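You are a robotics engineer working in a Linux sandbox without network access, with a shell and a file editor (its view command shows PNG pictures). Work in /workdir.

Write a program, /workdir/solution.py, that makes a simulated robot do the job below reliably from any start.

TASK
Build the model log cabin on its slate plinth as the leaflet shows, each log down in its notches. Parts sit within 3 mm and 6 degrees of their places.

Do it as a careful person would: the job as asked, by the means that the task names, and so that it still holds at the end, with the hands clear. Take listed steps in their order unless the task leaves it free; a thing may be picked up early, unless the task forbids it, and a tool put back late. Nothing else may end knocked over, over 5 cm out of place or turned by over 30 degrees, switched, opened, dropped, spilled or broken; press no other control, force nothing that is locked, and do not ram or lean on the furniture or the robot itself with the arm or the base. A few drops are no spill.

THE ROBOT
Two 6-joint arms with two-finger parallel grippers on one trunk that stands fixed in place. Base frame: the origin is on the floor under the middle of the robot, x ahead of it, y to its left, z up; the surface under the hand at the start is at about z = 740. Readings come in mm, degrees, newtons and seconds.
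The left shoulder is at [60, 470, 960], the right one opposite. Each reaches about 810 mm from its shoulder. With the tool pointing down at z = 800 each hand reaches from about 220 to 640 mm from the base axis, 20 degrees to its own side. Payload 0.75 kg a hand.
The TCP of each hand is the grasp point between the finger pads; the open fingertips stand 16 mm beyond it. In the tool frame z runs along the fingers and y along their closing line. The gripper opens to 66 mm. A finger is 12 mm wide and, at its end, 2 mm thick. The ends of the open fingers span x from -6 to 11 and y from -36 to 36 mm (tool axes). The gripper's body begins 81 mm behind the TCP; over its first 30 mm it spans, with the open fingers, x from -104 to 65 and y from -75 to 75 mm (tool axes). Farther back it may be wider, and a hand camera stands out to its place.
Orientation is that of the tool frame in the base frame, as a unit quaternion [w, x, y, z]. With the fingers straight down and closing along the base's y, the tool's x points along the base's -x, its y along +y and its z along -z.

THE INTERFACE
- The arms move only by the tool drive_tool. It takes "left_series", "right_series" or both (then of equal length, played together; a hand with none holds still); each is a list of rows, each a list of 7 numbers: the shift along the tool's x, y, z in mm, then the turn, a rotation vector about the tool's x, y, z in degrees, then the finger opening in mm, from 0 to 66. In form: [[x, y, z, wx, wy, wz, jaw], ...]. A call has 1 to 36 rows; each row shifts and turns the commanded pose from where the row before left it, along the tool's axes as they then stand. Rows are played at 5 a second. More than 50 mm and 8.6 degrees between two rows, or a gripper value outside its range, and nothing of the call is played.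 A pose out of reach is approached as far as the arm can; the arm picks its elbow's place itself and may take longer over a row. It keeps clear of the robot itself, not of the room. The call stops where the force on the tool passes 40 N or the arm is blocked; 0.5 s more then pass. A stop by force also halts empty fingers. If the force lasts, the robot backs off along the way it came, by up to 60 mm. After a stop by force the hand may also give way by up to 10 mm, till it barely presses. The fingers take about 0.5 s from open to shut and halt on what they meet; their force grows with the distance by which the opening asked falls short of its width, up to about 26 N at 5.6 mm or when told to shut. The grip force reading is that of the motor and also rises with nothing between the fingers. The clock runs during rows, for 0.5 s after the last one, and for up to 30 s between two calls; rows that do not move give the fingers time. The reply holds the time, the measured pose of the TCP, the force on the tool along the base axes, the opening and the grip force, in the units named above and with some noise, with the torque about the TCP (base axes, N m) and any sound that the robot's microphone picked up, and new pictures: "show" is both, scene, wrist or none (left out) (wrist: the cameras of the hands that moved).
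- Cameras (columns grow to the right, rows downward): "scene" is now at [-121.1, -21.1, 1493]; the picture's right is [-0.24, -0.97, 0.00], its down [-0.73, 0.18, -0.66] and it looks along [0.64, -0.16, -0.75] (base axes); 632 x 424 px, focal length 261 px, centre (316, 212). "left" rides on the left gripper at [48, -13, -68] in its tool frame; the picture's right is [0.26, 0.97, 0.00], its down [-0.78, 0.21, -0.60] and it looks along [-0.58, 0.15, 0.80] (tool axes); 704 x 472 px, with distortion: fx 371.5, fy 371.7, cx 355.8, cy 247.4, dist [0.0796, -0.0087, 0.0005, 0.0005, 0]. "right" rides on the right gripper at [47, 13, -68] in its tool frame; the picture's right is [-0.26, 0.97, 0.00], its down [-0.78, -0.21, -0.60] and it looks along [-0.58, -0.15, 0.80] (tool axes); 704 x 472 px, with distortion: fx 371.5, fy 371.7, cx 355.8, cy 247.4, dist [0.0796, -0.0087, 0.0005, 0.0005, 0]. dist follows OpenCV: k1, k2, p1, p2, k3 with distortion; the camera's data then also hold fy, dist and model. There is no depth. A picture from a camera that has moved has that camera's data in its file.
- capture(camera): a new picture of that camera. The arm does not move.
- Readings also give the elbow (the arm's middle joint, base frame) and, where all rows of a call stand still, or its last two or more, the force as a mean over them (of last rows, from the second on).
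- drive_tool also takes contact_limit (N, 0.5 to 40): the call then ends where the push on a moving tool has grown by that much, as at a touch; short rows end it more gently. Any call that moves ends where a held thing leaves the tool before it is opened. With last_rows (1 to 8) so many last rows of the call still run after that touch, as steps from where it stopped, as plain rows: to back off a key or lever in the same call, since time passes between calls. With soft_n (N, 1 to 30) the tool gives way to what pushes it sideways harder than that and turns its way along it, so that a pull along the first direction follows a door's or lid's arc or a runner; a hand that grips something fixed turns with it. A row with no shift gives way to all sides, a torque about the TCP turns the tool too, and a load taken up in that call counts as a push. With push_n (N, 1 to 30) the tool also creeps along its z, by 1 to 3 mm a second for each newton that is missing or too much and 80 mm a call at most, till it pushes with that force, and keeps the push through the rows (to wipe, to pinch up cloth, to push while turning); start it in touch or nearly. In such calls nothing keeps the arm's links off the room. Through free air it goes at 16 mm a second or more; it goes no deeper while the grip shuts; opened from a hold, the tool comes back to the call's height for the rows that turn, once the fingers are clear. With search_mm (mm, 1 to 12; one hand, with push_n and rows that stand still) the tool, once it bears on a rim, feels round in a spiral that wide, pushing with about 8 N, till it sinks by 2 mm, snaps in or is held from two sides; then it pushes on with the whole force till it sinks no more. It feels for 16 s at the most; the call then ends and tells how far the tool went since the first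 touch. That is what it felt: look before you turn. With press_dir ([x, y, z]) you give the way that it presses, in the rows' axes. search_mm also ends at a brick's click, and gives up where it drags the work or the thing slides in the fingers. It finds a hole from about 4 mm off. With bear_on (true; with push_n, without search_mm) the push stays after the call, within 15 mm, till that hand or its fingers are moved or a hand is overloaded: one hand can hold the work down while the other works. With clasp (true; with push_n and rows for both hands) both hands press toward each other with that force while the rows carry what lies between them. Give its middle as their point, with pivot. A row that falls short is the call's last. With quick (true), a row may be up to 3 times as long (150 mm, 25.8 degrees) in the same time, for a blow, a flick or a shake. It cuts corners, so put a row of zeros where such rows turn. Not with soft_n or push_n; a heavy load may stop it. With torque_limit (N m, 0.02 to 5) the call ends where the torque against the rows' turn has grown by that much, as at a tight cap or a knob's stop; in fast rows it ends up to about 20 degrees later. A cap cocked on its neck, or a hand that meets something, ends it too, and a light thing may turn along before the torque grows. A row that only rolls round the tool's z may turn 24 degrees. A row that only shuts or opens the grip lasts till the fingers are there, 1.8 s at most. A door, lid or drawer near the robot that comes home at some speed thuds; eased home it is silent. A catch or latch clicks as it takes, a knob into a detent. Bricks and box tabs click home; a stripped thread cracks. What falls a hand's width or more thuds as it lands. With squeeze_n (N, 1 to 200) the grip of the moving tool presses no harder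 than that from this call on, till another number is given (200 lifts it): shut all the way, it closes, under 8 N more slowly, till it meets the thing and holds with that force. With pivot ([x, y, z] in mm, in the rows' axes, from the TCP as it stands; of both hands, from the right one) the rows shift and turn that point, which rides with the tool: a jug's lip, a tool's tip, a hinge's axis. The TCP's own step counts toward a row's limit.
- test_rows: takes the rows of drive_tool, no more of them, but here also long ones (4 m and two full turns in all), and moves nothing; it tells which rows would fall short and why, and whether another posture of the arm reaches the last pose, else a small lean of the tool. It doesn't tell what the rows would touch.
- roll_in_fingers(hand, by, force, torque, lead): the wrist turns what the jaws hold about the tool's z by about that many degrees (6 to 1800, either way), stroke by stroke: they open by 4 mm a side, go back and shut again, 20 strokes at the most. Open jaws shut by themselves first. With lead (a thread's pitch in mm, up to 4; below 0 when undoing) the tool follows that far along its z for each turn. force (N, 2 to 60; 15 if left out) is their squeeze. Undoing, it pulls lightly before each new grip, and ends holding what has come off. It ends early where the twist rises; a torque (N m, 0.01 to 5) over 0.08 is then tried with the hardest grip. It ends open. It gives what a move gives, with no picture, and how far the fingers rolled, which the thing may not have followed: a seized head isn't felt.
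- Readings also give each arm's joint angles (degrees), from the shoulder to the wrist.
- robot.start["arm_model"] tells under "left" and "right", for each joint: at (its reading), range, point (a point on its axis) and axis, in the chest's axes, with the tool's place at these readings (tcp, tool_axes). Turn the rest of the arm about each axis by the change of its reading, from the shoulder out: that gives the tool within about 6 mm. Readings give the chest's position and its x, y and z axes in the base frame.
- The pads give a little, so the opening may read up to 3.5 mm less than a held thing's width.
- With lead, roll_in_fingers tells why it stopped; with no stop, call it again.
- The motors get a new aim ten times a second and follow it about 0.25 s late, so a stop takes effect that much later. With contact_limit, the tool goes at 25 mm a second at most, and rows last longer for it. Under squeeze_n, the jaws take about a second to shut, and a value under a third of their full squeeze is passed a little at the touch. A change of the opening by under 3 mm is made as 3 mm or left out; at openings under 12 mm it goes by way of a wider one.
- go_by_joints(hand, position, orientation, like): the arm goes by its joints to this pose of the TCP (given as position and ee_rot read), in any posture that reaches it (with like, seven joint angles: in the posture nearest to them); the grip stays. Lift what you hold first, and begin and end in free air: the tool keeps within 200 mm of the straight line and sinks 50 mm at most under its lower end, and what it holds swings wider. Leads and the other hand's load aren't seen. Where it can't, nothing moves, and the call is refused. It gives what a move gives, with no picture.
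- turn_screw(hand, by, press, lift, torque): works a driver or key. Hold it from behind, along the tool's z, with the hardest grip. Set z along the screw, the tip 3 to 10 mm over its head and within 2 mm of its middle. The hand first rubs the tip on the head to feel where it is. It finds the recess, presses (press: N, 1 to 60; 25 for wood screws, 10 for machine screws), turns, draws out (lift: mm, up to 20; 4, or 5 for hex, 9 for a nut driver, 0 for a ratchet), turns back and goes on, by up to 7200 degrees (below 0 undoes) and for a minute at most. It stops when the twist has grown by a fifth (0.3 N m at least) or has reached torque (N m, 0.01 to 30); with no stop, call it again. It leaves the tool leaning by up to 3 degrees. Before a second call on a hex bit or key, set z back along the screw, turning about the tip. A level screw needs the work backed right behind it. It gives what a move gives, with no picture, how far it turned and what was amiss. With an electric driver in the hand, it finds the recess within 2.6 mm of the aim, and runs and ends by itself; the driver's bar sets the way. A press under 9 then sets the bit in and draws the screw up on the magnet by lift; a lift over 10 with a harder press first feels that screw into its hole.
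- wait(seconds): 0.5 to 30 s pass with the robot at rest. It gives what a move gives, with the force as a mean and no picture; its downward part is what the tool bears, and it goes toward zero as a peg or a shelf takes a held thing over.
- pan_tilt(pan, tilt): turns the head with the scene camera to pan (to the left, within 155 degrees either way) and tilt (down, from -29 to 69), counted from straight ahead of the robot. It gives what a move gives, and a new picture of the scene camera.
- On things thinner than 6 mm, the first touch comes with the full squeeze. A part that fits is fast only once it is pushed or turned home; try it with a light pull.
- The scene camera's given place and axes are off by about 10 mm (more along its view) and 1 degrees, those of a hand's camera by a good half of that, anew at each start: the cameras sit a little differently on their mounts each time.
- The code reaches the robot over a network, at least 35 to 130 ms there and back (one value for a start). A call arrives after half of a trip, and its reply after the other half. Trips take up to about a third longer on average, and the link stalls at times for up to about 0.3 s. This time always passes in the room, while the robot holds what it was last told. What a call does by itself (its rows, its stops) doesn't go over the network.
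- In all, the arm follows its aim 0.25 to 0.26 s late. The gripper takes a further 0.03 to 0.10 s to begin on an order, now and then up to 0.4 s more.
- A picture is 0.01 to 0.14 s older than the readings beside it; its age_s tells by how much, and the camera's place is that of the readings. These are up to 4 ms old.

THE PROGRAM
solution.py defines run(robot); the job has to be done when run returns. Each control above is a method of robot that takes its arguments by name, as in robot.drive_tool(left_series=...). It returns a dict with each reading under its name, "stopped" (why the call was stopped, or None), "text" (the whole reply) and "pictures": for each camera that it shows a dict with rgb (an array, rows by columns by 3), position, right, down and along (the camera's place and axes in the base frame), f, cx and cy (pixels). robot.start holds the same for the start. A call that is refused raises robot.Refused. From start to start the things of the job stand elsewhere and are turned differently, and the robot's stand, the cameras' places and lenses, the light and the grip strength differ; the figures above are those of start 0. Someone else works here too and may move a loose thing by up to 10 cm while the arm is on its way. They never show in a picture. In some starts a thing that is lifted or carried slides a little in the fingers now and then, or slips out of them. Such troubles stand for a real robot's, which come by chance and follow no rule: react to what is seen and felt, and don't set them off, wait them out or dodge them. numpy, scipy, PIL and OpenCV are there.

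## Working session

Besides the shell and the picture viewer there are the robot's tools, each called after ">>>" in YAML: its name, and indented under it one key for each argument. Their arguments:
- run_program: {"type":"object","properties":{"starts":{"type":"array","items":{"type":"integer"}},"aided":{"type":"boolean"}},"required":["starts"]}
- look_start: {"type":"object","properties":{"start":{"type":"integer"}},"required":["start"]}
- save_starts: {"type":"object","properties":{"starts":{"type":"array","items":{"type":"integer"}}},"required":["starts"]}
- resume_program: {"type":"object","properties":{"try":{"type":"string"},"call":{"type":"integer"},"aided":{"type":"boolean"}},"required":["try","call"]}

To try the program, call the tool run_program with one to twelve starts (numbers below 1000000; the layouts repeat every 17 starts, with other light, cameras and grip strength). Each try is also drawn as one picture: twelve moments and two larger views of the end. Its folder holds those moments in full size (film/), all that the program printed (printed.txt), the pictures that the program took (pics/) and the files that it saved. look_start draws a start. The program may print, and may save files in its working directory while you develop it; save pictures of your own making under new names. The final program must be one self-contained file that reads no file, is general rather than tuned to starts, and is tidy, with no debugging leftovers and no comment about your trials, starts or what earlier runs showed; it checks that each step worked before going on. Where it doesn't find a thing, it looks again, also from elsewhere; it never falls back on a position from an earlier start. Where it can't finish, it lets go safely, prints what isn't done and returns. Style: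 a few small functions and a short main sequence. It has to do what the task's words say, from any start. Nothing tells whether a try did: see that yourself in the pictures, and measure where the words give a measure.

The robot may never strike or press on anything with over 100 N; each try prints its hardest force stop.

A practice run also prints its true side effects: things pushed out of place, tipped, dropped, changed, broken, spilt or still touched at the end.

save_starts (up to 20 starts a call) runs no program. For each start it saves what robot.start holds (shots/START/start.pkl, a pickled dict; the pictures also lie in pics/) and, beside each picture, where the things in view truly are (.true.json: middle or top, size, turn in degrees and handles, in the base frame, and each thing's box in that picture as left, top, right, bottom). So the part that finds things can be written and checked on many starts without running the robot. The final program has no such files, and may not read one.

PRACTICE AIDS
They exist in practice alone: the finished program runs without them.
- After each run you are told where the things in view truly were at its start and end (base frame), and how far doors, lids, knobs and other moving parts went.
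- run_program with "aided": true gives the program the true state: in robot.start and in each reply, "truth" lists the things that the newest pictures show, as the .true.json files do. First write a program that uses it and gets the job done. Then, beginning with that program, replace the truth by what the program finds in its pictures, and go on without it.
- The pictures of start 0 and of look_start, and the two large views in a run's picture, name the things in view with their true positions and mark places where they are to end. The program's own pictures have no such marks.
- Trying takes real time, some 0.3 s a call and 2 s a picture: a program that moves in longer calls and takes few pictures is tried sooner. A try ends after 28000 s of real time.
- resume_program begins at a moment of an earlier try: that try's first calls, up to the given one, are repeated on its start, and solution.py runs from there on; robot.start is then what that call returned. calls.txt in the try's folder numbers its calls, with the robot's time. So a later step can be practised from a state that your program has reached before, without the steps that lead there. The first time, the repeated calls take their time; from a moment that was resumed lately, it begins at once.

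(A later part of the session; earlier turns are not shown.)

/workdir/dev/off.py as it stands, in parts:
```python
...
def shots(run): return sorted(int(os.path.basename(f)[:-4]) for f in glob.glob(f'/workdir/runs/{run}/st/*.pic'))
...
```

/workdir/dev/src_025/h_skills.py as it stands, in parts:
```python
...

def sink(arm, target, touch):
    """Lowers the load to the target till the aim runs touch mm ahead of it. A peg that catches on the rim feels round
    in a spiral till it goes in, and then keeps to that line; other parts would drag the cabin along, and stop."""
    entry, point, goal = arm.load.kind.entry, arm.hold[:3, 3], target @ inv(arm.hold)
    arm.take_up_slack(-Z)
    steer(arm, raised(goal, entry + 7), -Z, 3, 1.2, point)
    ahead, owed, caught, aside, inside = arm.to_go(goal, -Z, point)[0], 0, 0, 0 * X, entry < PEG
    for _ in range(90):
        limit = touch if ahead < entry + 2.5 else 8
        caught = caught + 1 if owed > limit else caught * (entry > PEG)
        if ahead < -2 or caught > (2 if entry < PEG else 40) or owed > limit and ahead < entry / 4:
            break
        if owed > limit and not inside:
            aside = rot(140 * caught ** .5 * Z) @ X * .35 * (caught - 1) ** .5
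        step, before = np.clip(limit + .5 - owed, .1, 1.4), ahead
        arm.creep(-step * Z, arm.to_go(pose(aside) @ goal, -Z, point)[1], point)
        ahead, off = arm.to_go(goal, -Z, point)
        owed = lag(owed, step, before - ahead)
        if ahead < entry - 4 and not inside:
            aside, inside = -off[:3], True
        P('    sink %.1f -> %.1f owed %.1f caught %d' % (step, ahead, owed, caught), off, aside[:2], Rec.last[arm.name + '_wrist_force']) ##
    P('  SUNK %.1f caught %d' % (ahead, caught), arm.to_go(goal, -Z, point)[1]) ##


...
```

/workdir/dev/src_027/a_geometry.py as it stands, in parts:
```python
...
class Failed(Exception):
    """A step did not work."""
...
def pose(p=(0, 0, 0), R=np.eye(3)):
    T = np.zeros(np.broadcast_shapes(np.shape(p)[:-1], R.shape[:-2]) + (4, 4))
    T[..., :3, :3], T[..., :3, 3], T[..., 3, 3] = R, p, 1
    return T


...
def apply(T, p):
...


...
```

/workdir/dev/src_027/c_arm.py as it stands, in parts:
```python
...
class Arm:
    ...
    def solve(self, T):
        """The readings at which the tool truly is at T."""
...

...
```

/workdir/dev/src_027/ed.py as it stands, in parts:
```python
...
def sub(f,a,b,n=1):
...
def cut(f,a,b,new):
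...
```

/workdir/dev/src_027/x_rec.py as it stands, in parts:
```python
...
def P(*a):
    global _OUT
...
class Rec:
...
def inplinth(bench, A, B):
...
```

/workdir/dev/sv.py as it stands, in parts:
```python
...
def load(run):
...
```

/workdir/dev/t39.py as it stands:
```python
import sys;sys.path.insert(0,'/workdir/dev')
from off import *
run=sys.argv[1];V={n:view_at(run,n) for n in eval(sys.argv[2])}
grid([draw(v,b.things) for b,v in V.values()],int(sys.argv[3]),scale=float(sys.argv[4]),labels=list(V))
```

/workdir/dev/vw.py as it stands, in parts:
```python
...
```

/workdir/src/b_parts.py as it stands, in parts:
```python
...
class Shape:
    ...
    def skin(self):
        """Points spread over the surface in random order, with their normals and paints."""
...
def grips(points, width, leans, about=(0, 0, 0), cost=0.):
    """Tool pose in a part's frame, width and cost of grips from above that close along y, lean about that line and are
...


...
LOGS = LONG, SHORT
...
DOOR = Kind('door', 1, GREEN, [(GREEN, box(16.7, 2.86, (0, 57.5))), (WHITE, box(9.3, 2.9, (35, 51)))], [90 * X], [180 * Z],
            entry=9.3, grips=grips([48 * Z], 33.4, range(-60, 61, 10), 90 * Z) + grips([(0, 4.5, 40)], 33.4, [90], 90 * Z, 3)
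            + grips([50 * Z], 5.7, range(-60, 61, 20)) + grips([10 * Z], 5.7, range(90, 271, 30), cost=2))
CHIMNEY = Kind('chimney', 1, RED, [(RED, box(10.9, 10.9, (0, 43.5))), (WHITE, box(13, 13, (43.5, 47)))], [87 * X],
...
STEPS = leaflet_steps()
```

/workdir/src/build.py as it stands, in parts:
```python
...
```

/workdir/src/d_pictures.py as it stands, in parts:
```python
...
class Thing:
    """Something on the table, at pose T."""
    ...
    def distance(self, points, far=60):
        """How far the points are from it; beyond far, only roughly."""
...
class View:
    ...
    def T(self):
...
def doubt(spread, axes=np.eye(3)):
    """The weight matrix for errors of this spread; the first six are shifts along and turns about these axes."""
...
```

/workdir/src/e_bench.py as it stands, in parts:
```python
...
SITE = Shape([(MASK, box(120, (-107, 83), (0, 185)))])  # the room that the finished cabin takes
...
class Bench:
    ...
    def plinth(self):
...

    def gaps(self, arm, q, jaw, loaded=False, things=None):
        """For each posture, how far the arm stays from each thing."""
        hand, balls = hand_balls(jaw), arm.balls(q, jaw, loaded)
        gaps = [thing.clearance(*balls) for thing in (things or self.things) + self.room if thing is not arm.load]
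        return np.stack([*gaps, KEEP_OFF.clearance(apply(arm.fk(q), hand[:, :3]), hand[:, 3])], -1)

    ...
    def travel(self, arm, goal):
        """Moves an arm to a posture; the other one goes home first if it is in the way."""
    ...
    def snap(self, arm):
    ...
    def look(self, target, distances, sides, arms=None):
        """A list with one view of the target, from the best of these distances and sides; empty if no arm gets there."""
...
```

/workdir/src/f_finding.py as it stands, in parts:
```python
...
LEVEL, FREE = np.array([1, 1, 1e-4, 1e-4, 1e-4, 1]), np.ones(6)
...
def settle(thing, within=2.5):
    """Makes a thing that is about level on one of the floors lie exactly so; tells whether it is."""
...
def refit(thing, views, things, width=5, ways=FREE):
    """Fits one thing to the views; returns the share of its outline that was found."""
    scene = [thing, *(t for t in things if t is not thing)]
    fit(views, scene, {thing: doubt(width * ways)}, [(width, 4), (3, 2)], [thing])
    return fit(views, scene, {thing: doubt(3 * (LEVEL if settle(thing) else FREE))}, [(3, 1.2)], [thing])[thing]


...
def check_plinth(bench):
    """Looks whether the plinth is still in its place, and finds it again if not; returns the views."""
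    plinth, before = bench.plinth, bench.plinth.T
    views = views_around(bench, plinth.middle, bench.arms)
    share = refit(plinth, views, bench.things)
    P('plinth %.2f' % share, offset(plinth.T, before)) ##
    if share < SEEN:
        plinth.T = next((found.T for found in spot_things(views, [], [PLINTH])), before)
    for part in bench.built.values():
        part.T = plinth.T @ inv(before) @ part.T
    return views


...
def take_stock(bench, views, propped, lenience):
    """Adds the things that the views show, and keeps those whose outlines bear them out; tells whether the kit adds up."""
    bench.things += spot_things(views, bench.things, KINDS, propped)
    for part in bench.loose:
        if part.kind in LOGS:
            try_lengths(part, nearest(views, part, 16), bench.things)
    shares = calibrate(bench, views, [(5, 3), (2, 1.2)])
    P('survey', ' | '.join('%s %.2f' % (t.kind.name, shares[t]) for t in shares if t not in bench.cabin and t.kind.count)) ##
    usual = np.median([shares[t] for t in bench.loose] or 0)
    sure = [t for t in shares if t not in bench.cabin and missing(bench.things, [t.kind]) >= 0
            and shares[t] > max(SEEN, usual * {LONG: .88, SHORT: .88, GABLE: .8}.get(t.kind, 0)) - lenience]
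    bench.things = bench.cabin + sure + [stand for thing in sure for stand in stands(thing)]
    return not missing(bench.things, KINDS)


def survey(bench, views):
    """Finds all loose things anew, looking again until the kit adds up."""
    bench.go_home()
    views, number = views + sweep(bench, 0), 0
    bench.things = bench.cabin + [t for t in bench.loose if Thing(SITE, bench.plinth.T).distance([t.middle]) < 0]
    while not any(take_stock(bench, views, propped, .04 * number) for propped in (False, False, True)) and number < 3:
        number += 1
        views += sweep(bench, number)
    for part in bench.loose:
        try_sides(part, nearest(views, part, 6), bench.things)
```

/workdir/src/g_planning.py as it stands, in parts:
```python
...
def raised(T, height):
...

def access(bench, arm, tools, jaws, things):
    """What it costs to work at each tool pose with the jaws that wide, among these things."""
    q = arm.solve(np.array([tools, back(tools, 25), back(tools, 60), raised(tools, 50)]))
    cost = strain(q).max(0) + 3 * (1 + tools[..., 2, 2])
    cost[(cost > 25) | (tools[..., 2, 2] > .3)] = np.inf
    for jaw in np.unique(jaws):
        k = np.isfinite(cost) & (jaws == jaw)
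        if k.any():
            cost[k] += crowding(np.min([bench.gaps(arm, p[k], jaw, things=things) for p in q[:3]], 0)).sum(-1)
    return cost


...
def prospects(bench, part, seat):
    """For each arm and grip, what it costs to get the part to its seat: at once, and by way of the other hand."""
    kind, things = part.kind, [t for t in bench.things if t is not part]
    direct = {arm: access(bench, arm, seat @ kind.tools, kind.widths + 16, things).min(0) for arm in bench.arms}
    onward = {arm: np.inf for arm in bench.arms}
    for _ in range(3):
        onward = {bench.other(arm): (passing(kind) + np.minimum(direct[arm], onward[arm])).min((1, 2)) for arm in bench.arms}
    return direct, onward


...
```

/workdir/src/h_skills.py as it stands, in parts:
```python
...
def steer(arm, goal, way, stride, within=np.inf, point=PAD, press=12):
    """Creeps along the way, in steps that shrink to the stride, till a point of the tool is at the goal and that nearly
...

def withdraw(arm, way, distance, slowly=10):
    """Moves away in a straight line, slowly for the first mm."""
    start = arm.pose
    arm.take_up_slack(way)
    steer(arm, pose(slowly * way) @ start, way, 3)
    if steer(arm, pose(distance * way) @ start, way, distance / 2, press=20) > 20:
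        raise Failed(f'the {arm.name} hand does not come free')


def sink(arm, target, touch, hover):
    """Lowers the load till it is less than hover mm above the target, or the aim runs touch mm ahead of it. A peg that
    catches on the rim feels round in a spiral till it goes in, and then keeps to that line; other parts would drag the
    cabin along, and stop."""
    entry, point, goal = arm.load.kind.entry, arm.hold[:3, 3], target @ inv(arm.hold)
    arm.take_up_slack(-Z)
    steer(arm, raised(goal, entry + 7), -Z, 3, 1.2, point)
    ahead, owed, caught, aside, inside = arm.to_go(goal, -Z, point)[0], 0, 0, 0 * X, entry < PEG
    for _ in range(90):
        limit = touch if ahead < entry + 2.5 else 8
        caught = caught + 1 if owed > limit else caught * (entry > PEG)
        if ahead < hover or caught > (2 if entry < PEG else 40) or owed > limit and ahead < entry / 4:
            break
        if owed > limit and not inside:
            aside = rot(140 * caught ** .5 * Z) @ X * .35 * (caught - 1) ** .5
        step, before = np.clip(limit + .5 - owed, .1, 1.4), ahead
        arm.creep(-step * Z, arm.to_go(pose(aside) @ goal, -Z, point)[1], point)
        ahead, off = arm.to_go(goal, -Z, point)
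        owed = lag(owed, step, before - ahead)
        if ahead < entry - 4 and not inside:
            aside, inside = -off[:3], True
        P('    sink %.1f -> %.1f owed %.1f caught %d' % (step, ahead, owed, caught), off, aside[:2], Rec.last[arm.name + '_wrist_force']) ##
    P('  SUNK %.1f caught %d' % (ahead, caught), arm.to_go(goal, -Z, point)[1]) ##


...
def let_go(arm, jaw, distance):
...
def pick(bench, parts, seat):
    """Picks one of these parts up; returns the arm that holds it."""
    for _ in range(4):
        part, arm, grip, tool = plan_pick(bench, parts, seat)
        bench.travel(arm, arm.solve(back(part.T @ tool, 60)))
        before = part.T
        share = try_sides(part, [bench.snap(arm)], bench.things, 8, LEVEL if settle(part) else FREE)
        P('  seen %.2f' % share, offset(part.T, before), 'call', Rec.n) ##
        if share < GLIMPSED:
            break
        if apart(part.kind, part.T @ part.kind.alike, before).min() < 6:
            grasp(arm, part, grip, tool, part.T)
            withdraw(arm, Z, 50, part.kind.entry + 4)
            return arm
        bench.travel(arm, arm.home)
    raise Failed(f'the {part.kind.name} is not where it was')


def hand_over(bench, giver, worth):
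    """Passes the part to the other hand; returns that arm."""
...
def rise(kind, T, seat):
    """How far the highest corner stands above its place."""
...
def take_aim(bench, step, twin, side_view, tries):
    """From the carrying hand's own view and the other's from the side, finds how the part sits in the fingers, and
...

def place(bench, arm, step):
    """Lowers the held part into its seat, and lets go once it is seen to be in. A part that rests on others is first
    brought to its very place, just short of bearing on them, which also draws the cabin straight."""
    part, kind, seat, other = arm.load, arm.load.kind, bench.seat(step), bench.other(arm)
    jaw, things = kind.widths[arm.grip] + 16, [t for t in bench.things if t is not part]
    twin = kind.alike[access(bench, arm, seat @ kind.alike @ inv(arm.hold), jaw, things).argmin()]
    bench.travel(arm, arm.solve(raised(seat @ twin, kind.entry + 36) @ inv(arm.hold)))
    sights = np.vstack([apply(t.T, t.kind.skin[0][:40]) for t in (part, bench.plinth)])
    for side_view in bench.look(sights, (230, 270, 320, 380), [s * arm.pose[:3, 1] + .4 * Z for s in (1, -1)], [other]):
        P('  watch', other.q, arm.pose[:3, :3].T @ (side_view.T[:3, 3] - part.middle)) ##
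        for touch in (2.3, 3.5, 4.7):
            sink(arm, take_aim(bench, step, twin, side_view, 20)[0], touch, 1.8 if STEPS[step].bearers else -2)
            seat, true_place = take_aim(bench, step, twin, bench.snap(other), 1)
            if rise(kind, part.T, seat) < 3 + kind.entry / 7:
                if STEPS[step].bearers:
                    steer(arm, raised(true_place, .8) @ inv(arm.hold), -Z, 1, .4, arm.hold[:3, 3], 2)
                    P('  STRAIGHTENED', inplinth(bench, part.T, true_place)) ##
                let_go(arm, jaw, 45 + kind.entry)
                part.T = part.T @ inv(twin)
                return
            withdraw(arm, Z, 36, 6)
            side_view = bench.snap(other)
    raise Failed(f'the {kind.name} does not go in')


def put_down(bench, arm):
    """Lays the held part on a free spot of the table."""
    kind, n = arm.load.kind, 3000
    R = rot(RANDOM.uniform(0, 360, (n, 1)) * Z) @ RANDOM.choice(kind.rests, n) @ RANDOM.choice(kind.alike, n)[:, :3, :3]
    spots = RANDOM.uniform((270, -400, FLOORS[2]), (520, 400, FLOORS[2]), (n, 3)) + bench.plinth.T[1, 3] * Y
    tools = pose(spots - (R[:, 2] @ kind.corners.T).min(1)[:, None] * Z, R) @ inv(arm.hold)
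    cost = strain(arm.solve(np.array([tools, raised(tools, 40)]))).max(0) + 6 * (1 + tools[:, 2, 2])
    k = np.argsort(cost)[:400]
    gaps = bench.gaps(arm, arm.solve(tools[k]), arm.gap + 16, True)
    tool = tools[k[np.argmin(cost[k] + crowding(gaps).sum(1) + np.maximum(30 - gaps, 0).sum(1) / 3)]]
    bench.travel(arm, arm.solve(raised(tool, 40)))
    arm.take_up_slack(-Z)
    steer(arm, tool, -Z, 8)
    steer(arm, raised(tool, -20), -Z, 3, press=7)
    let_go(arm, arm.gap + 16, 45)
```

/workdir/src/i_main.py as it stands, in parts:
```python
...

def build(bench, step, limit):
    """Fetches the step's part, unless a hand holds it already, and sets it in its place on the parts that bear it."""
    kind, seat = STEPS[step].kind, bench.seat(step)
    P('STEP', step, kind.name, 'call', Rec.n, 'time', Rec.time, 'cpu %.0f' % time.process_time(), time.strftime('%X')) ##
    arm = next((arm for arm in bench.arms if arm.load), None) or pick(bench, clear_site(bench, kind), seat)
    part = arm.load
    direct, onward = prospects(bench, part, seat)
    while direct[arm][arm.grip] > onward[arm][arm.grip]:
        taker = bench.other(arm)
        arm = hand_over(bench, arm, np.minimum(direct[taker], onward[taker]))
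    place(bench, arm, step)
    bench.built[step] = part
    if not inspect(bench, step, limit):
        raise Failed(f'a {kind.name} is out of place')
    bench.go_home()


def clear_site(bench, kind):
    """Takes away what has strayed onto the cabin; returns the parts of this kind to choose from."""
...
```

View /workdir/dev/v.png

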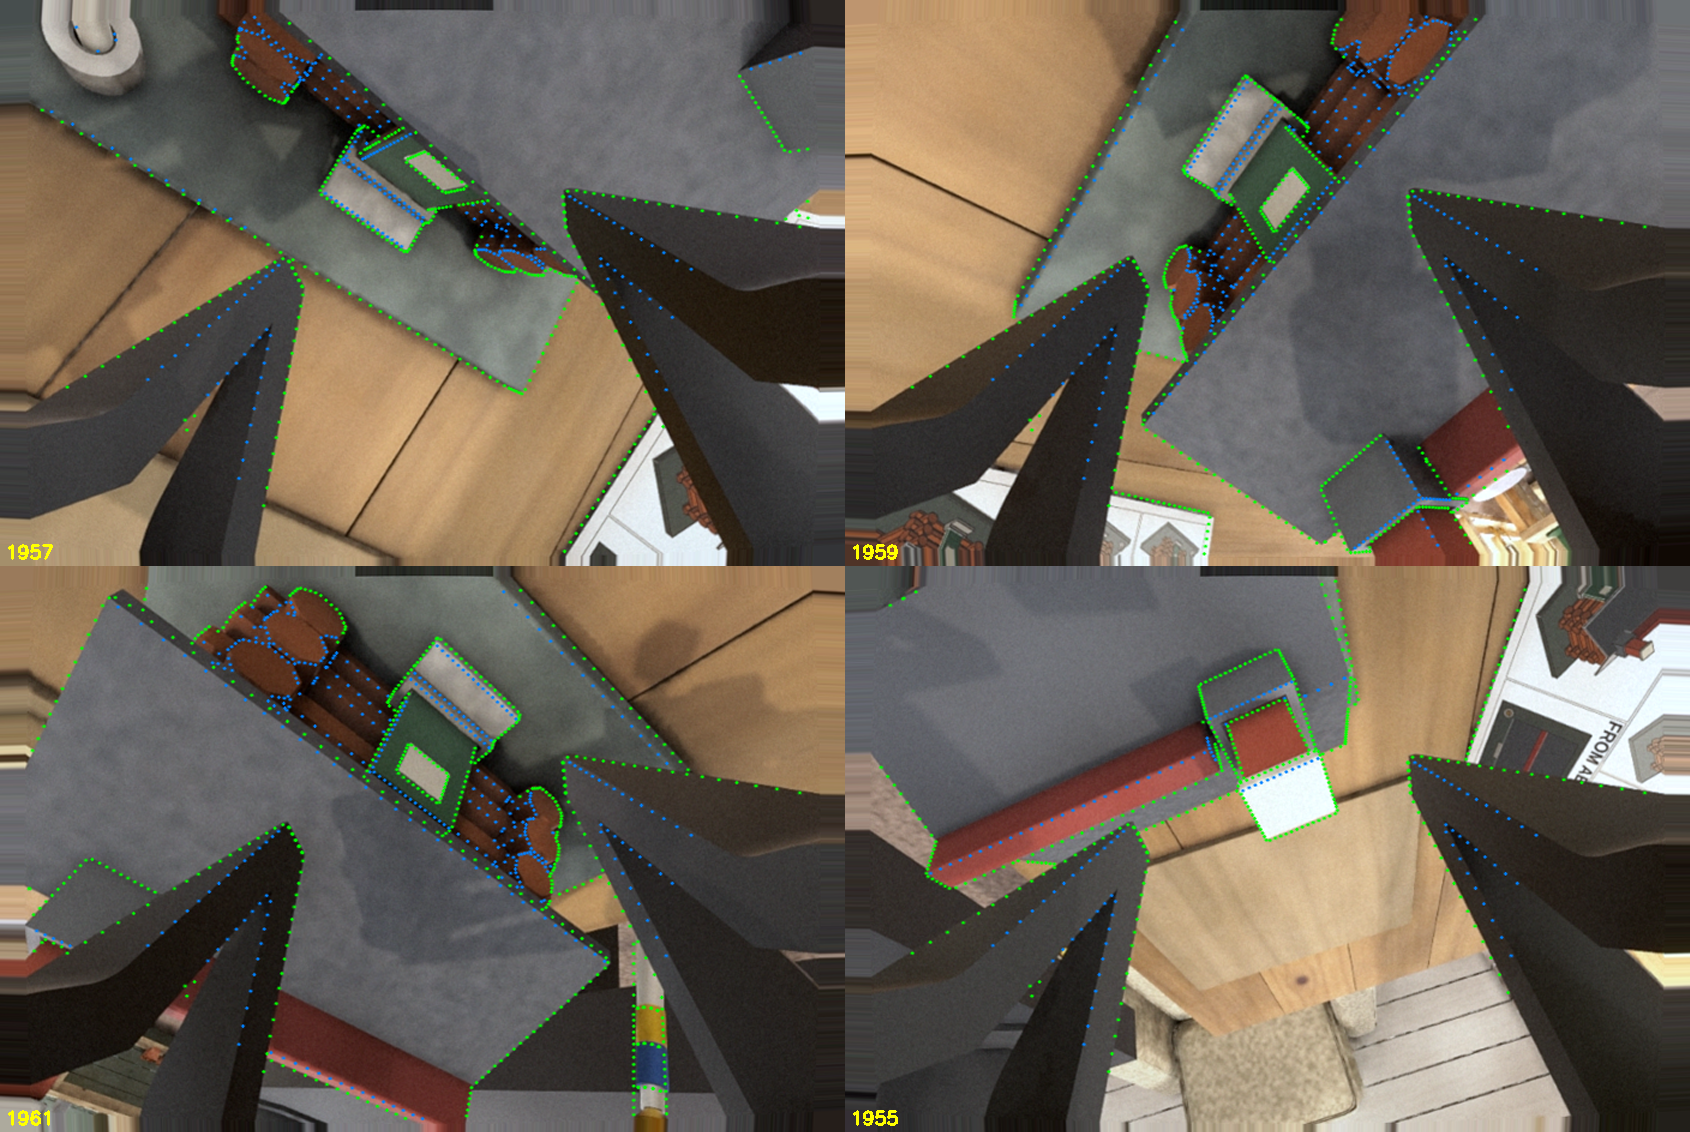

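```bash
cd /workdir/runs/032_start23 && grep -v "^    " out.txt | awk '/go in call 2050/{f=1} f' | grep -v "explain\|sides\|route\|cabin\|hold\|watch" | cut -c1-200 | head -70; ls; cd ../../dev; python - <<'E'
import sys;sys.path.insert(0,'/workdir/dev')
from off import *
print([n for n in shots('032_start23') if 2040<n<2330])
E
```

```text
TROUBLE the long log does not go in call 2050 
plinth 0.76 [-0.71 -0.31 -0.15 -0.06 -0.04  0.05]
INSPECT 13 gable 0.67 0.76 [ 4.02 -0.21  0.99 -0.07 -0.02 -0.01] off 4.1 rise 1.1 call 2091
INSPECT 14 gable 0.64 0.76 [ 2.87  0.73  0.72 -0.43  0.01 -0.71] off 3.1 rise 1.2 call 2091
  ALL 1.0 1.0 2.5 1.5 2.4 2.6 1.8 2.2 2.1 1.5 3.0 2.9 0.5 tilt [-0.01  0.02] z 740.0
INSPECT 12 door 0.68 0.79 [-0.54  1.58 -0.03  1.82  0.02  0.2 ] off 0.9 rise 0.1 call 2097
  ALL 1.1 1.1 2.5 1.7 2.3 2.5 1.8 2.0 2.1 1.8 3.1 3.6 0.9 tilt [-0.    0.05] z 740.0
INSPECT 10 long log 0.78 0.79 [ 3.47  0.06  0.57 -0.21 -0.15  0.02] off 3.5 rise 0.8 call 2103
INSPECT 11 long log 0.73 0.79 [ 3.26  0.24  0.5  -0.14  0.18 -0.01] off 3.3 rise 0.8 call 2103
  ALL 1.0 1.1 2.5 2.0 2.2 2.6 2.0 2.3 2.5 1.9 0.9 tilt [0.02 0.06] z 740.0
INSPECT 8 short log 0.82 0.79 [ 2.3   1.15 -0.02 -0.29 -0.09 -0.11] off 2.6 rise 0.3 call 2109
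INSPECT 9 short log 0.58 0.79 [ 2.04  0.38  0.18 -0.03 -0.03  0.17] off 2.1 rise 0.2 call 2109
  ALL 0.9 0.9 2.4 1.9 2.3 2.5 1.8 2.2 2.6 2.1 0.7 tilt [0.01 0.06] z 740.0
INSPECT 8 short log 0.79 0.80 [ 2.19  1.13  0.14 -0.37 -0.19 -0.16] off 2.5 rise 0.6 call 2115
INSPECT 9 short log 0.58 0.80 [ 2.08  0.36  0.1   0.05 -0.04  0.11] off 2.1 rise 0.2 call 2115
  ALL 0.9 0.9 2.4 1.9 2.3 2.5 1.7 2.2 2.5 2.1 0.6 tilt [0.   0.06] z 740.0
survey gable 0.74 | long log 0.71 | gable 0.73 | long log 0.74 | leaflet 0.81 | roof 0.74 | chimney 0.78 | flagpole 0.73 | long log 0.80
STEP 10 long log call 2164 time 3203.7 cpu 979 02:13:30
plan right gable [ 391.82 -189.1   816.91] cost 0.9 grip 5 jaw 35 [41.31 37.01 85.28 -1.45 58.05 47.89] [-0.   -0.01 -1.  ] cant 0
  seen 0.59 [-0.49  0.2   1.    0.72 -0.17 -0.12] call 2168
  gap 18.2 19.3
plan right gable [401.49 -71.64 816.74] cost 1.0 grip 5 jaw 35 [50.03 52.82 56.87 -0.81 70.   55.62] [-0.    0.01 -1.  ] cant 0
  seen 0.36 [ 2.03 -0.77  3.7  -1.14 -4.82  0.38] call 2217
plan right gable [403.52 -72.41 820.44] cost 0.9 grip 5 jaw 35 [51.74 50.92 59.76 -5.66 66.93 58.71] [ 0.08 -0.01 -1.  ] cant 0
  seen 0.36 [ 2.59  0.52  0.73 -0.45 -4.19  2.  ] call 2221
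plan right gable [406.11 -71.89 821.17] cost 1.0 grip 5 jaw 35 [53.08 49.5  62.6  -9.75 63.4  59.91] [ 0.16 -0.02 -0.99] cant 0
  seen 0.35 [ 1.22  0.39 -0.81 -0.08 -1.26  1.42] call 2225
  gap 34.5 19.3
TROUBLE the fingers missed the gable call 2240 
plinth 0.75 [ 0.38  0.95  0.01  0.06 -0.    0.03]
INSPECT 12 door 0.67 0.71 [-0.34 -0.15 -0.05  0.11 -0.29 -0.69] off 0.5 rise 0.0 call 2261
  ALL 0.3 1.2 1.7 1.4 1.7 2.4 1.2 1.8 2.3 1.6 0.5 tilt [-0.01 -0.01] z 740.1
INSPECT 8 short log 0.36 0.67 [-1.98 -4.37  0.11 -0.43 -0.2  -2.17] off 4.8 rise 0.6 call 2267
INSPECT 9 short log 0.76 0.67 [-2.42  0.29  0.14  0.08 -0.23 -2.3 ] off 2.4 rise 0.3 call 2267
  ALL 0.6 1.1 1.2 0.9 1.5 2.2 1.4 1.2 2.4 0.4 tilt [-0.   -0.03] z 740.0
  length long log [ 436.95 -133.84  815.41] -> short log [ 435.   -160.01  815.66]
  length long log [ 356.75 -129.06  816.71] -> short log [ 355.52 -146.51  816.84]
survey short log 0.64 | short log 0.75 | gable 0.30 | short log 0.76 | leaflet 0.80 | roof 0.74 | chimney 0.79 | flagpole 0.73 | long log 0.80 | gable 0.74
survey leaflet 0.81 | roof 0.74 | chimney 0.79 | flagpole 0.73 | long log 0.80 | gable 0.72
survey leaflet 0.81 | roof 0.74 | chimney 0.79 | flagpole 0.73 | long log 0.80 | gable 0.72
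survey leaflet 0.82 | roof 0.75 | chimney 0.78 | flagpole 0.72 | long log 0.81 | gable 0.74
survey leaflet 0.82 | roof 0.75 | chimney 0.78 | flagpole 0.72 | long log 0.81 | gable 0.74
survey leaflet 0.82 | roof 0.75 | chimney 0.78 | flagpole 0.72 | long log 0.81 | gable 0.74
survey leaflet 0.81 | roof 0.75 | chimney 0.79 | flagpole 0.73 | long log 0.80 | gable 0.73
survey leaflet 0.81 | roof 0.75 | chimney 0.79 | flagpole 0.73 | long log 0.80 | gable 0.73
survey leaflet 0.81 | roof 0.75 | chimney 0.79 | flagpole 0.73 | long log 0.80 | gable 0.73
survey leaflet 0.79 | roof 0.74 | chimney 0.79 | flagpole 0.72 | long log 0.80 | gable 0.73
survey leaflet 0.79 | roof 0.74 | chimney 0.79 | flagpole 0.72 | long log 0.80 | gable 0.73 | gable 0.20
survey leaflet 0.79 | roof 0.74 | chimney 0.79 | flagpole 0.72 | long log 0.80 | gable 0.73
STEP 8 short log call 2491 time 3979.8 cpu 1476 02:31:02
TROUBLE no short log is to be seen call 2491 
plinth 0.66 [ 0.31 -0.25  0.04 -0.03  0.   -0.03]
INSPECT 12 door 0.69 0.75 [-0.64 -0.71 -0.02 -0.5  -0.08 -0.44] off 0.8 rise 0.0 call 2512
  ALL 0.5 1.3 0.9 0.7 0.9 2.0 0.6 1.8 2.6 0.8 tilt [-0.02  0.01] z 740.0
INSPECT 9 short log 0.62 0.61 [-1.32 -0.23 -0.25 -0.51  0.09 -0.83] off 1.4 rise 0.3 call 2518
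  ALL 0.9 1.2 1.3 1.9 0.7 2.2 1.0 2.9 1.4 1.0 tilt [-0.03  0.01] z 739.8
survey leaflet 0.81 | roof 0.75 | chimney 0.79 | flagpole 0.74 | long log 0.80
survey leaflet 0.81 | roof 0.74 | chimney 0.79 | flagpole 0.74 | long log 0.80
survey leaflet 0.80 | roof 0.74 | chimney 0.79 | flagpole 0.74 | long log 0.80 | gable 0.73
survey leaflet 0.81 | roof 0.75 | chimney 0.78 | flagpole 0.73 | long log 0.81 | gable 0.74
survey leaflet 0.81 | roof 0.75 | chimney 0.78 | flagpole 0.73 | long log 0.81 | gable 0.74
survey leaflet 0.81 | roof 0.75 | chimney 0.78 | flagpole 0.73 | long log 0.81 | gable 0.74
survey leaflet 0.81 | roof 0.75 | chimney 0.78 | flagpole 0.73 | long log 0.80 | gable 0.73
survey leaflet 0.81 | roof 0.75 | chimney 0.78 | flagpole 0.73 | long log 0.80 | gable 0.73
survey leaflet 0.81 | roof 0.75 | chimney 0.78 | flagpole 0.73 | long log 0.80 | gable 0.73
survey leaflet 0.79 | roof 0.74 | chimney 0.78 | flagpole 0.73 | long log 0.80 | gable 0.73
survey leaflet 0.79 | roof 0.74 | chimney 0.78 | flagpole 0.73 | long log 0.80 | gable 0.73
survey leaflet 0.79 | roof 0.74 | chimney 0.78 | flagpole 0.73 | long log 0.80 | gable 0.73 | long log 0.34
STEP 8 short log call 2742 time 4681.1 cpu 1956 02:46:54
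TROUBLE no short log is to be seen call 2742 
bench_1001.pkl
bench_1071.pkl
bench_1145.pkl
bench_1216.pkl
bench_1312.pkl
bench_1383.pkl
bench_1543.pkl
bench_1602.pkl
bench_1685.pkl
bench_1835.pkl
bench_1947.pkl
bench_2164.pkl
bench_247.pkl
bench_2491.pkl
bench_2742.pkl
bench_2994.pkl
bench_318.pkl
bench_384.pkl
bench_454.pkl
bench_546.pkl
bench_624.pkl
bench_691.pkl
bench_755.pkl
bench_902.pkl
calls.txt
film
film.png
out.txt
pics
printed.txt
rec.pkl
solution.py
st
[2050, 2078, 2080, 2082, 2084, 2087, 2089, 2091, 2093, 2095, 2097, 2099, 2101, 2103, 2105, 2107, 2109, 2111, 2113, 2115, 2118, 2120, 2122, 2125, 2127, 2129, 2132, 2134, 2136, 2138, 2140, 2142, 2144, 2146, 2148, 2150, 2152, 2154, 2156, 2158, 2160, 2162, 2164, 2168, 2217, 2221, 2225, 2248, 2250, 2252, 2254, 2256, 2258, 2261, 2263, 2265, 2267, 2270, 2272, 2274, 2277, 2279, 2281, 2284, 2286, 2288, 2290, 2292, 2294, 2296, 2298, 2300, 2302, 2304, 2306, 2308, 2310, 2312, 2314, 2316, 2318, 2320, 2322, 2324, 2326, 2328]
```

```bash
cd /workdir/dev && export OMP_NUM_THREADS=1 OPENBLAS_NUM_THREADS=1 && python t39.py 032_start23 "[2168,2217,2225,2263]" 2 1.2
```

```text
(no output)
```

View /workdir/dev/v.png

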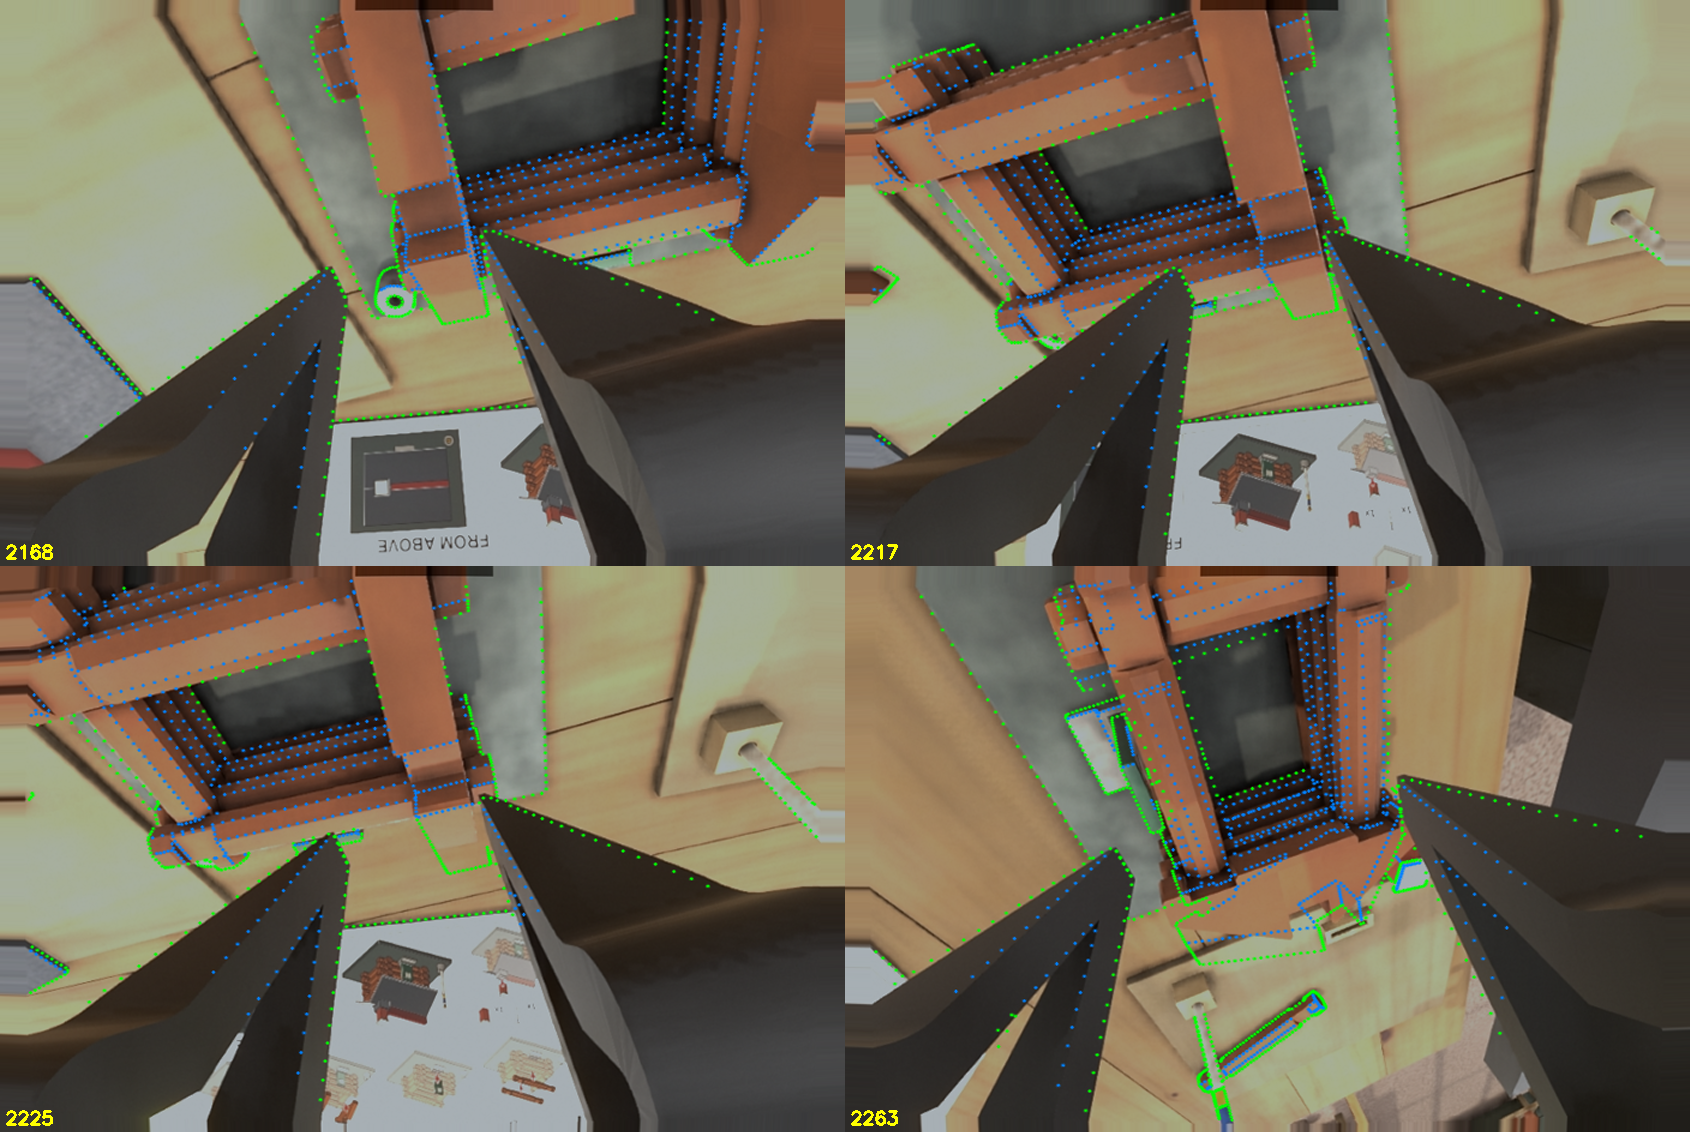

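```bash
cd /workdir/runs && ls -d 0[23]* | tr '\n' ' '; echo; grep -H "^TROUBLE" 0[23]*/out.txt | sed 's/ call.*//; s/\/out.txt:TROUBLE//' | awk '{r=$1; $1=""; a[$0]=a[$0]" "r} END{for(k in a) print k":"a[k]}' | sed 's/_start/:/g' | sort | cut -c1-250; grep -h "^plan.* door" 0[23]*/out.txt | sed 's/.*cost/cost/' | cut -c1-24 | tr '\n' ';'; echo; grep -h "^plan.* log" 03[02]*/out.txt | sed 's/.*grip //' | awk '{print $1}' | sort -n | uniq -c | tr '\n' ';' | tr -s ' '
```

```text
020_start8 021_start8 022_start8 023_start6 024_start13 024_start8 025_start17 025_start18 025_start19 025_start20 025_start21 025_start22 025_start23 025_start24 025_start26 025_start28 025_start29 025_start31 026_start17 026_start18 026_start19 026_start20 026_start23 026_start25 026_start29 026_start30 026_start32 027_start17 027_start18 027_start19 027_start20 027_start23 027_start25 027_start29 027_start30 027_start32 031_start102 031_start105 031_start109 031_start127 031_start136 031_start141 031_start143 031_start145 031_start156 032_start136 032_start143 032_start145 032_start156 032_start23 032_start27 032_start29 032_start32 032_start33 
 a chimney is out of place: 025:19
 a flagpole is out of place: 025:20 025:28 027:30 032:32 032:32
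 no chimney is to be seen: 025:19 027:29 027:29 027:29 027:29
 no flagpole is to be seen: 025:20 025:20 025:20
 no roof is to be seen: 025:19 025:19 025:19 025:19
 no short log is to be seen: 032:23 032:23 032:23
 the chimney is not where it was: 032:27
 the door does not show in the hand: 032:23
 the door is not where it was: 025:22 025:26 027:18 027:30 027:30
 the fingers missed the gable: 032:23
 the fingers missed the long log: 024:8 027:29 027:32 027:32 027:32 027:32 027:32 032:156 032:23
 the left arm stopped: stopped in row 2 (left hand): the force on the tool passed its limit at 43 N (the readings are from after the stop); the commanded pose is now the measured one: 025:26
 the left hand lost its part: 025:24 025:28
 the long log does not go in: 032:23 032:23 032:23
 the long log is not where it was: 024:13 025:18 025:18 025:18 025:18 032:33
 the short log does not go in: 027:23 027:23 027:23 027:23
 the short log is not where it was: 025:24
cost 6.4 grip 18 jaw 40 ;cost 3.1 grip 18 jaw 49 ;cost 3.3 grip 18 jaw 49 ;cost 6.2 grip 18 jaw 49 ;cost 6.1 grip 18 jaw 49 ;cost 3.5 grip 4 jaw 49 [;cost 2.9 grip 18 jaw 49 ;cost 3.0 grip 7 jaw 49 [;cost 4.0 grip 18 jaw 49 ;cost 3.6 grip 6 jaw 49 [;cost 3.9 grip 18 jaw 49 ;cost 5.0 grip 9 jaw 49 [;cost 5.3 grip 16 jaw 49 ;cost 4.3 grip 7 jaw 40 [;cost 4.2 grip 18 jaw 49 ;cost 3.2 grip 5 jaw 49 [;cost 4.2 grip 7 jaw 49 [;cost 4.0 grip 18 jaw 49 ;cost 3.6 grip 18 jaw 49 ;cost 3.6 grip 7 jaw 49 [;cost 4.8 grip 18 jaw 49 ;cost 3.3 grip 7 jaw 49 [;cost 4.1 grip 4 jaw 49 [;cost 3.2 grip 18 jaw 49 ;cost 3.4 grip 18 jaw 49 ;cost 12.1 grip 9 jaw 49 ;cost 4.1 grip 9 jaw 49 [;cost 3.7 grip 18 jaw 49 ;cost 4.6 grip 9 jaw 49 [;cost 2.6 grip 7 jaw 49 [;
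 4 0; 6 2; 30 4; 29 5; 2 7; 2 8; 8 9; 8 44; 6 45; 3 47; 6 49; 1 69; 4 80; 1 82; 3 84; 6 85; 1 88; 1 115;
```

```bash
cd /workdir && cp -r src dev/src_032 && cd src && python - <<'E'
from ed import *
# door grips
sub('b_parts.py',"""entry=9.3, grips=grips([48 * Z], 33.4, range(-60, 61, 10), 90 * Z) + grips([(0, 4.5, 40)], 33.4, [90], 90 * Z, 3)
            + grips([50 * Z], 5.7, range(-60, 61, 20)) + grips([10 * Z], 5.7, range(90, 271, 30), cost=2))""",
"""entry=9.3, grips=grips([(0, 4.5, 48)], 33.4, range(10, 91, 10), 90 * Z)
            + grips([50 * Z], 5.7, range(-60, 61, 20)) + grips([10 * Z], 5.7, range(90, 271, 30), cost=2))""")
# refit keeps to the ways asked for
sub('f_finding.py',"{thing: doubt(3 * (LEVEL if settle(thing) else FREE))}, [(3, 1.2)]","{thing: doubt(3 * (LEVEL if settle(thing) else ways))}, [(3, 1.2)]")
sub('f_finding.py',"share = refit(plinth, views, bench.things)","share = refit(plinth, views, bench.things, ways=LEVEL)")
sub('h_skills.py',"8, LEVEL if settle(part) else FREE)","8, LEVEL)")
sub('f_finding.py',"""        if part.kind in LOGS:
            try_lengths""","""        if part.kind in LOGS and not bench.on_site(part):
            try_lengths""")
sub('f_finding.py',"[t for t in bench.loose if Thing(SITE, bench.plinth.T).distance([t.middle]) < 0]","list(filter(bench.on_site, bench.loose))")
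sub('e_bench.py',"""    def gaps(self""","""    def on_site(self, thing):
        return Thing(SITE, self.plinth.T).distance([thing.middle])[0] < 0

    def gaps(self""")
# seating
sub('g_planning.py',"def access(bench, arm, tools, jaws, things):","def access(bench, arm, tools, jaws, things, margin=0):")
sub('g_planning.py',"for p in q[:3]], 0)).sum(-1)\n    return cost\n","""for p in q[:3]], 0) - margin).sum(-1)
    return cost


def seating(bench, arm, part, tools, widths):
    \"\"\"What it costs to set the part in with each tool pose; the fingers must keep off the cabin both shut and open.\"\"\"
    things = [t for t in bench.things if t is not part]
    return np.maximum(*(access(bench, arm, tools, widths + more, things, 2) for more in (0, 16)))
""")
sub('g_planning.py',"""    kind, things = part.kind, [t for t in bench.things if t is not part]
    direct = {arm: access(bench, arm, seat @ kind.tools, kind.widths + 16, things).min(0) for arm in bench.arms}
""","""    kind = part.kind
    direct = {arm: seating(bench, arm, part, seat @ kind.tools, kind.widths).min(0) for arm in bench.arms}
""")
# sink / place
sub('h_skills.py','''def withdraw(arm, way, distance, slowly=10):
    """Moves away in a straight line, slowly for the first mm."""''','''def withdraw(arm, way, distance, slowly=10, aside=0):
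    """Moves away, slowly and straight for the first mm."""''')
sub('h_skills.py',"pose(distance * way) @ start, way, distance / 2","pose(distance * way + aside) @ start, way, distance / 2")
sub('h_skills.py','''def sink(arm, target, touch, hover):
    """Lowers the load till it is less than hover mm above the target, or the aim runs touch mm ahead of it. A peg that
    catches on the rim feels round in a spiral till it goes in, and then keeps to that line; other parts would drag the
    cabin along, and stop."""''','''def sink(arm, target, touch):
    """Lowers the load till it is just above the target, or the aim runs touch mm ahead of it. A peg that catches on the
    rim feels round in a spiral till it goes in, and then keeps to that line; other parts would drag the cabin along,
    and stop."""''')
sub('h_skills.py',"if ahead < hover or","if ahead < 1.8 or")
cut('h_skills.py',"def place(","def put_down(",'''def place(bench, arm, step):
    """Lowers the held part into its seat. Once it is seen to be in, it is brought to its very place, just short of
    bearing there, which also draws the cabin straight, and let go. The door comes in from the front."""
    part, kind, seat, other = arm.load, arm.load.kind, bench.seat(step), bench.other(arm)
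    width, front = kind.widths[arm.grip], -bench.plinth.T[:3, 1] * (kind is DOOR)
    twin = kind.alike[seating(bench, arm, part, seat @ kind.alike @ inv(arm.hold), width).argmin()]
    bench.travel(arm, arm.solve(pose(10 * front) @ raised(seat @ twin, kind.entry + 36) @ inv(arm.hold)))
    sights = np.vstack([apply(t.T, t.kind.skin[0][:40]) for t in (part, bench.plinth)])
    sides = [s * arm.pose[:3, 1] + .4 * Z + .6 * front for s in (1, -1)]
    for side_view in bench.look(sights, (230, 270, 320, 380), sides, [other]):
        P('  watch', other.q, arm.pose[:3, :3].T @ (side_view.T[:3, 3] - part.middle)) ##
        for touch in (2.3, 3.5, 4.7):
            seat, _ = take_aim(bench, step, twin, side_view, 20)
            try:
                sink(arm, seat, touch)
                seat, true_place = take_aim(bench, step, twin, bench.snap(other), 1)
                if rise(kind, part.T, seat) < 3 + kind.entry / 7:
                    steer(arm, raised(true_place, .8) @ inv(arm.hold), -Z, 1, .4, press=2)
                    P('  STRAIGHTENED', inplinth(bench, part.T, true_place)) ##
                    let_go(arm, width + 16, 45 + kind.entry)
                    part.T = part.T @ inv(twin)
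                    return
            finally:
                if arm.load:
                    withdraw(arm, Z, 36, kind.entry + 2, 10 * front)
            side_view = bench.snap(other)
    raise Failed(f'the {kind.name} does not go in')


''')
cut('i_main.py',"def build(","    place(bench, arm, step)",'''def build(bench, step, limit):
    """Fetches the step's part, unless a hand holds it already, and sets it in its place. It goes through the other
    hand where that gives a better grip, or where this grip has failed."""
    kind, seat = STEPS[step].kind, bench.seat(step)
    P('STEP', step, kind.name, 'call', Rec.n, 'time', Rec.time, 'cpu %.0f' % time.process_time(), time.strftime('%X')) ##
    holder = next((arm for arm in bench.arms if arm.load), None)
    arm, distrust = (holder, 7 * bench.setbacks) if holder else (pick(bench, clear_site(bench, kind), seat), 0)
    part = arm.load
    direct, onward = prospects(bench, part, seat)
    for _ in range(3):
        cost = seating(bench, arm, part, seat @ kind.alike @ inv(arm.hold), kind.widths[arm.grip]).min()
        P('  seating %.1f direct %.1f onward %.1f' % (cost, direct[arm][arm.grip], onward[arm][arm.grip])) ##
        if cost + distrust <= onward[arm][arm.grip]:
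            break
        taker = bench.other(arm)
        arm, distrust = hand_over(bench, arm, np.minimum(direct[taker], onward[taker])), 0
''')
E
python build.py; cat ../dev/t61.py; cat ../dev/t47.py
```

```text
1668 lines
import sys,re;sys.path.insert(0,'/workdir/dev')
from t47 import *
run='027_start32';c=sorted(int(f.split('_')[-1][:-4]) for f in glob.glob(f'/workdir/runs/{run}/bench_*.pkl'))
b=restore(f'/workdir/runs/{run}/bench_{c[-1]}.pkl',None);Kin(b);b.troubles=[]
print(len(b.built),[(t.T[:3,3],t.T[2,:3]) for t in b.loose if t.kind is LONG])
for k in range(4):
    plan_pick(b,[t for t in b.loose if t.kind is LONG],b.seat(len(b.built)));b.troubles.append(len(b.built))
"""offline smoke test with a kinematic robot"""
import sys,re;sys.path.insert(0,'/workdir/dev')
from off import *
os.chdir('/tmp')
class Kin:
    Refused=KeyError
    def __init__(s,b): s.b=b;b.robot=s;s.T={a.name:a.fk(a.aim) for a in b.arms};s.g={a.name:a.gap for a in b.arms};[setattr(a,'robot',s) for a in b.arms]
    def r(s):
        r=dict(stopped=None)
        for a in s.b.arms:
            T=a.fk(a.ik(s.T[a.name])+SAG);h=a.name;r|={h+'_position':T[:3,3],h+'_ee_rot':np.roll(Rotation.from_matrix(T[:3,:3]).as_quat(),1),h+'_finger_gap':max(s.g[h],19 if s.g[h]==0 else 0),h+'_wrist_force':0}
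        Rec.last=r;return r
    def drive_tool(s,**k):
        for h in s.T:
            for row in k.get(h+'_series',[]): s.T[h]=s.T[h]@pose(row[:3],rot(row[3:6]));s.g[h]=row[6]
        return s.r()
    def go_by_joints(s,**k): return s.r()
    def test_rows(s,**k): return {}
if __name__=='__main__':
    run='025_start26';N=shots(run);n=max(k for k in N if k<912);b,v=view_at(run,n);Kin(b);S.P=lambda *a:a[0][:4]!='    ' and print(*a)
    g=next(a for a in b.arms if a.load)
    for _ in range(3): plan_pass(b,g,np.minimum(*[x[b.other(g)] for x in prospects(b,g.load,b.seat(len(b.built)))]))
    stand_back(b);print([a.at_home for a in b.arms])
    b.room=[*ROOM,UNSEEN,Thing(SITE,b.plinth.T)];note(b);b.room=ROOM
    b,v=view_at('025_start21',507);Kin(b);a=v.arm;print(b.leeway(a,a.q).min());S.P=print;steer(a,raised(a.pose,.8)@pose(X),-Z,1,.4,a.hold[:3,3],2);a.load=None;stand_back(b);print([a.at_home for a in b.arms])
```

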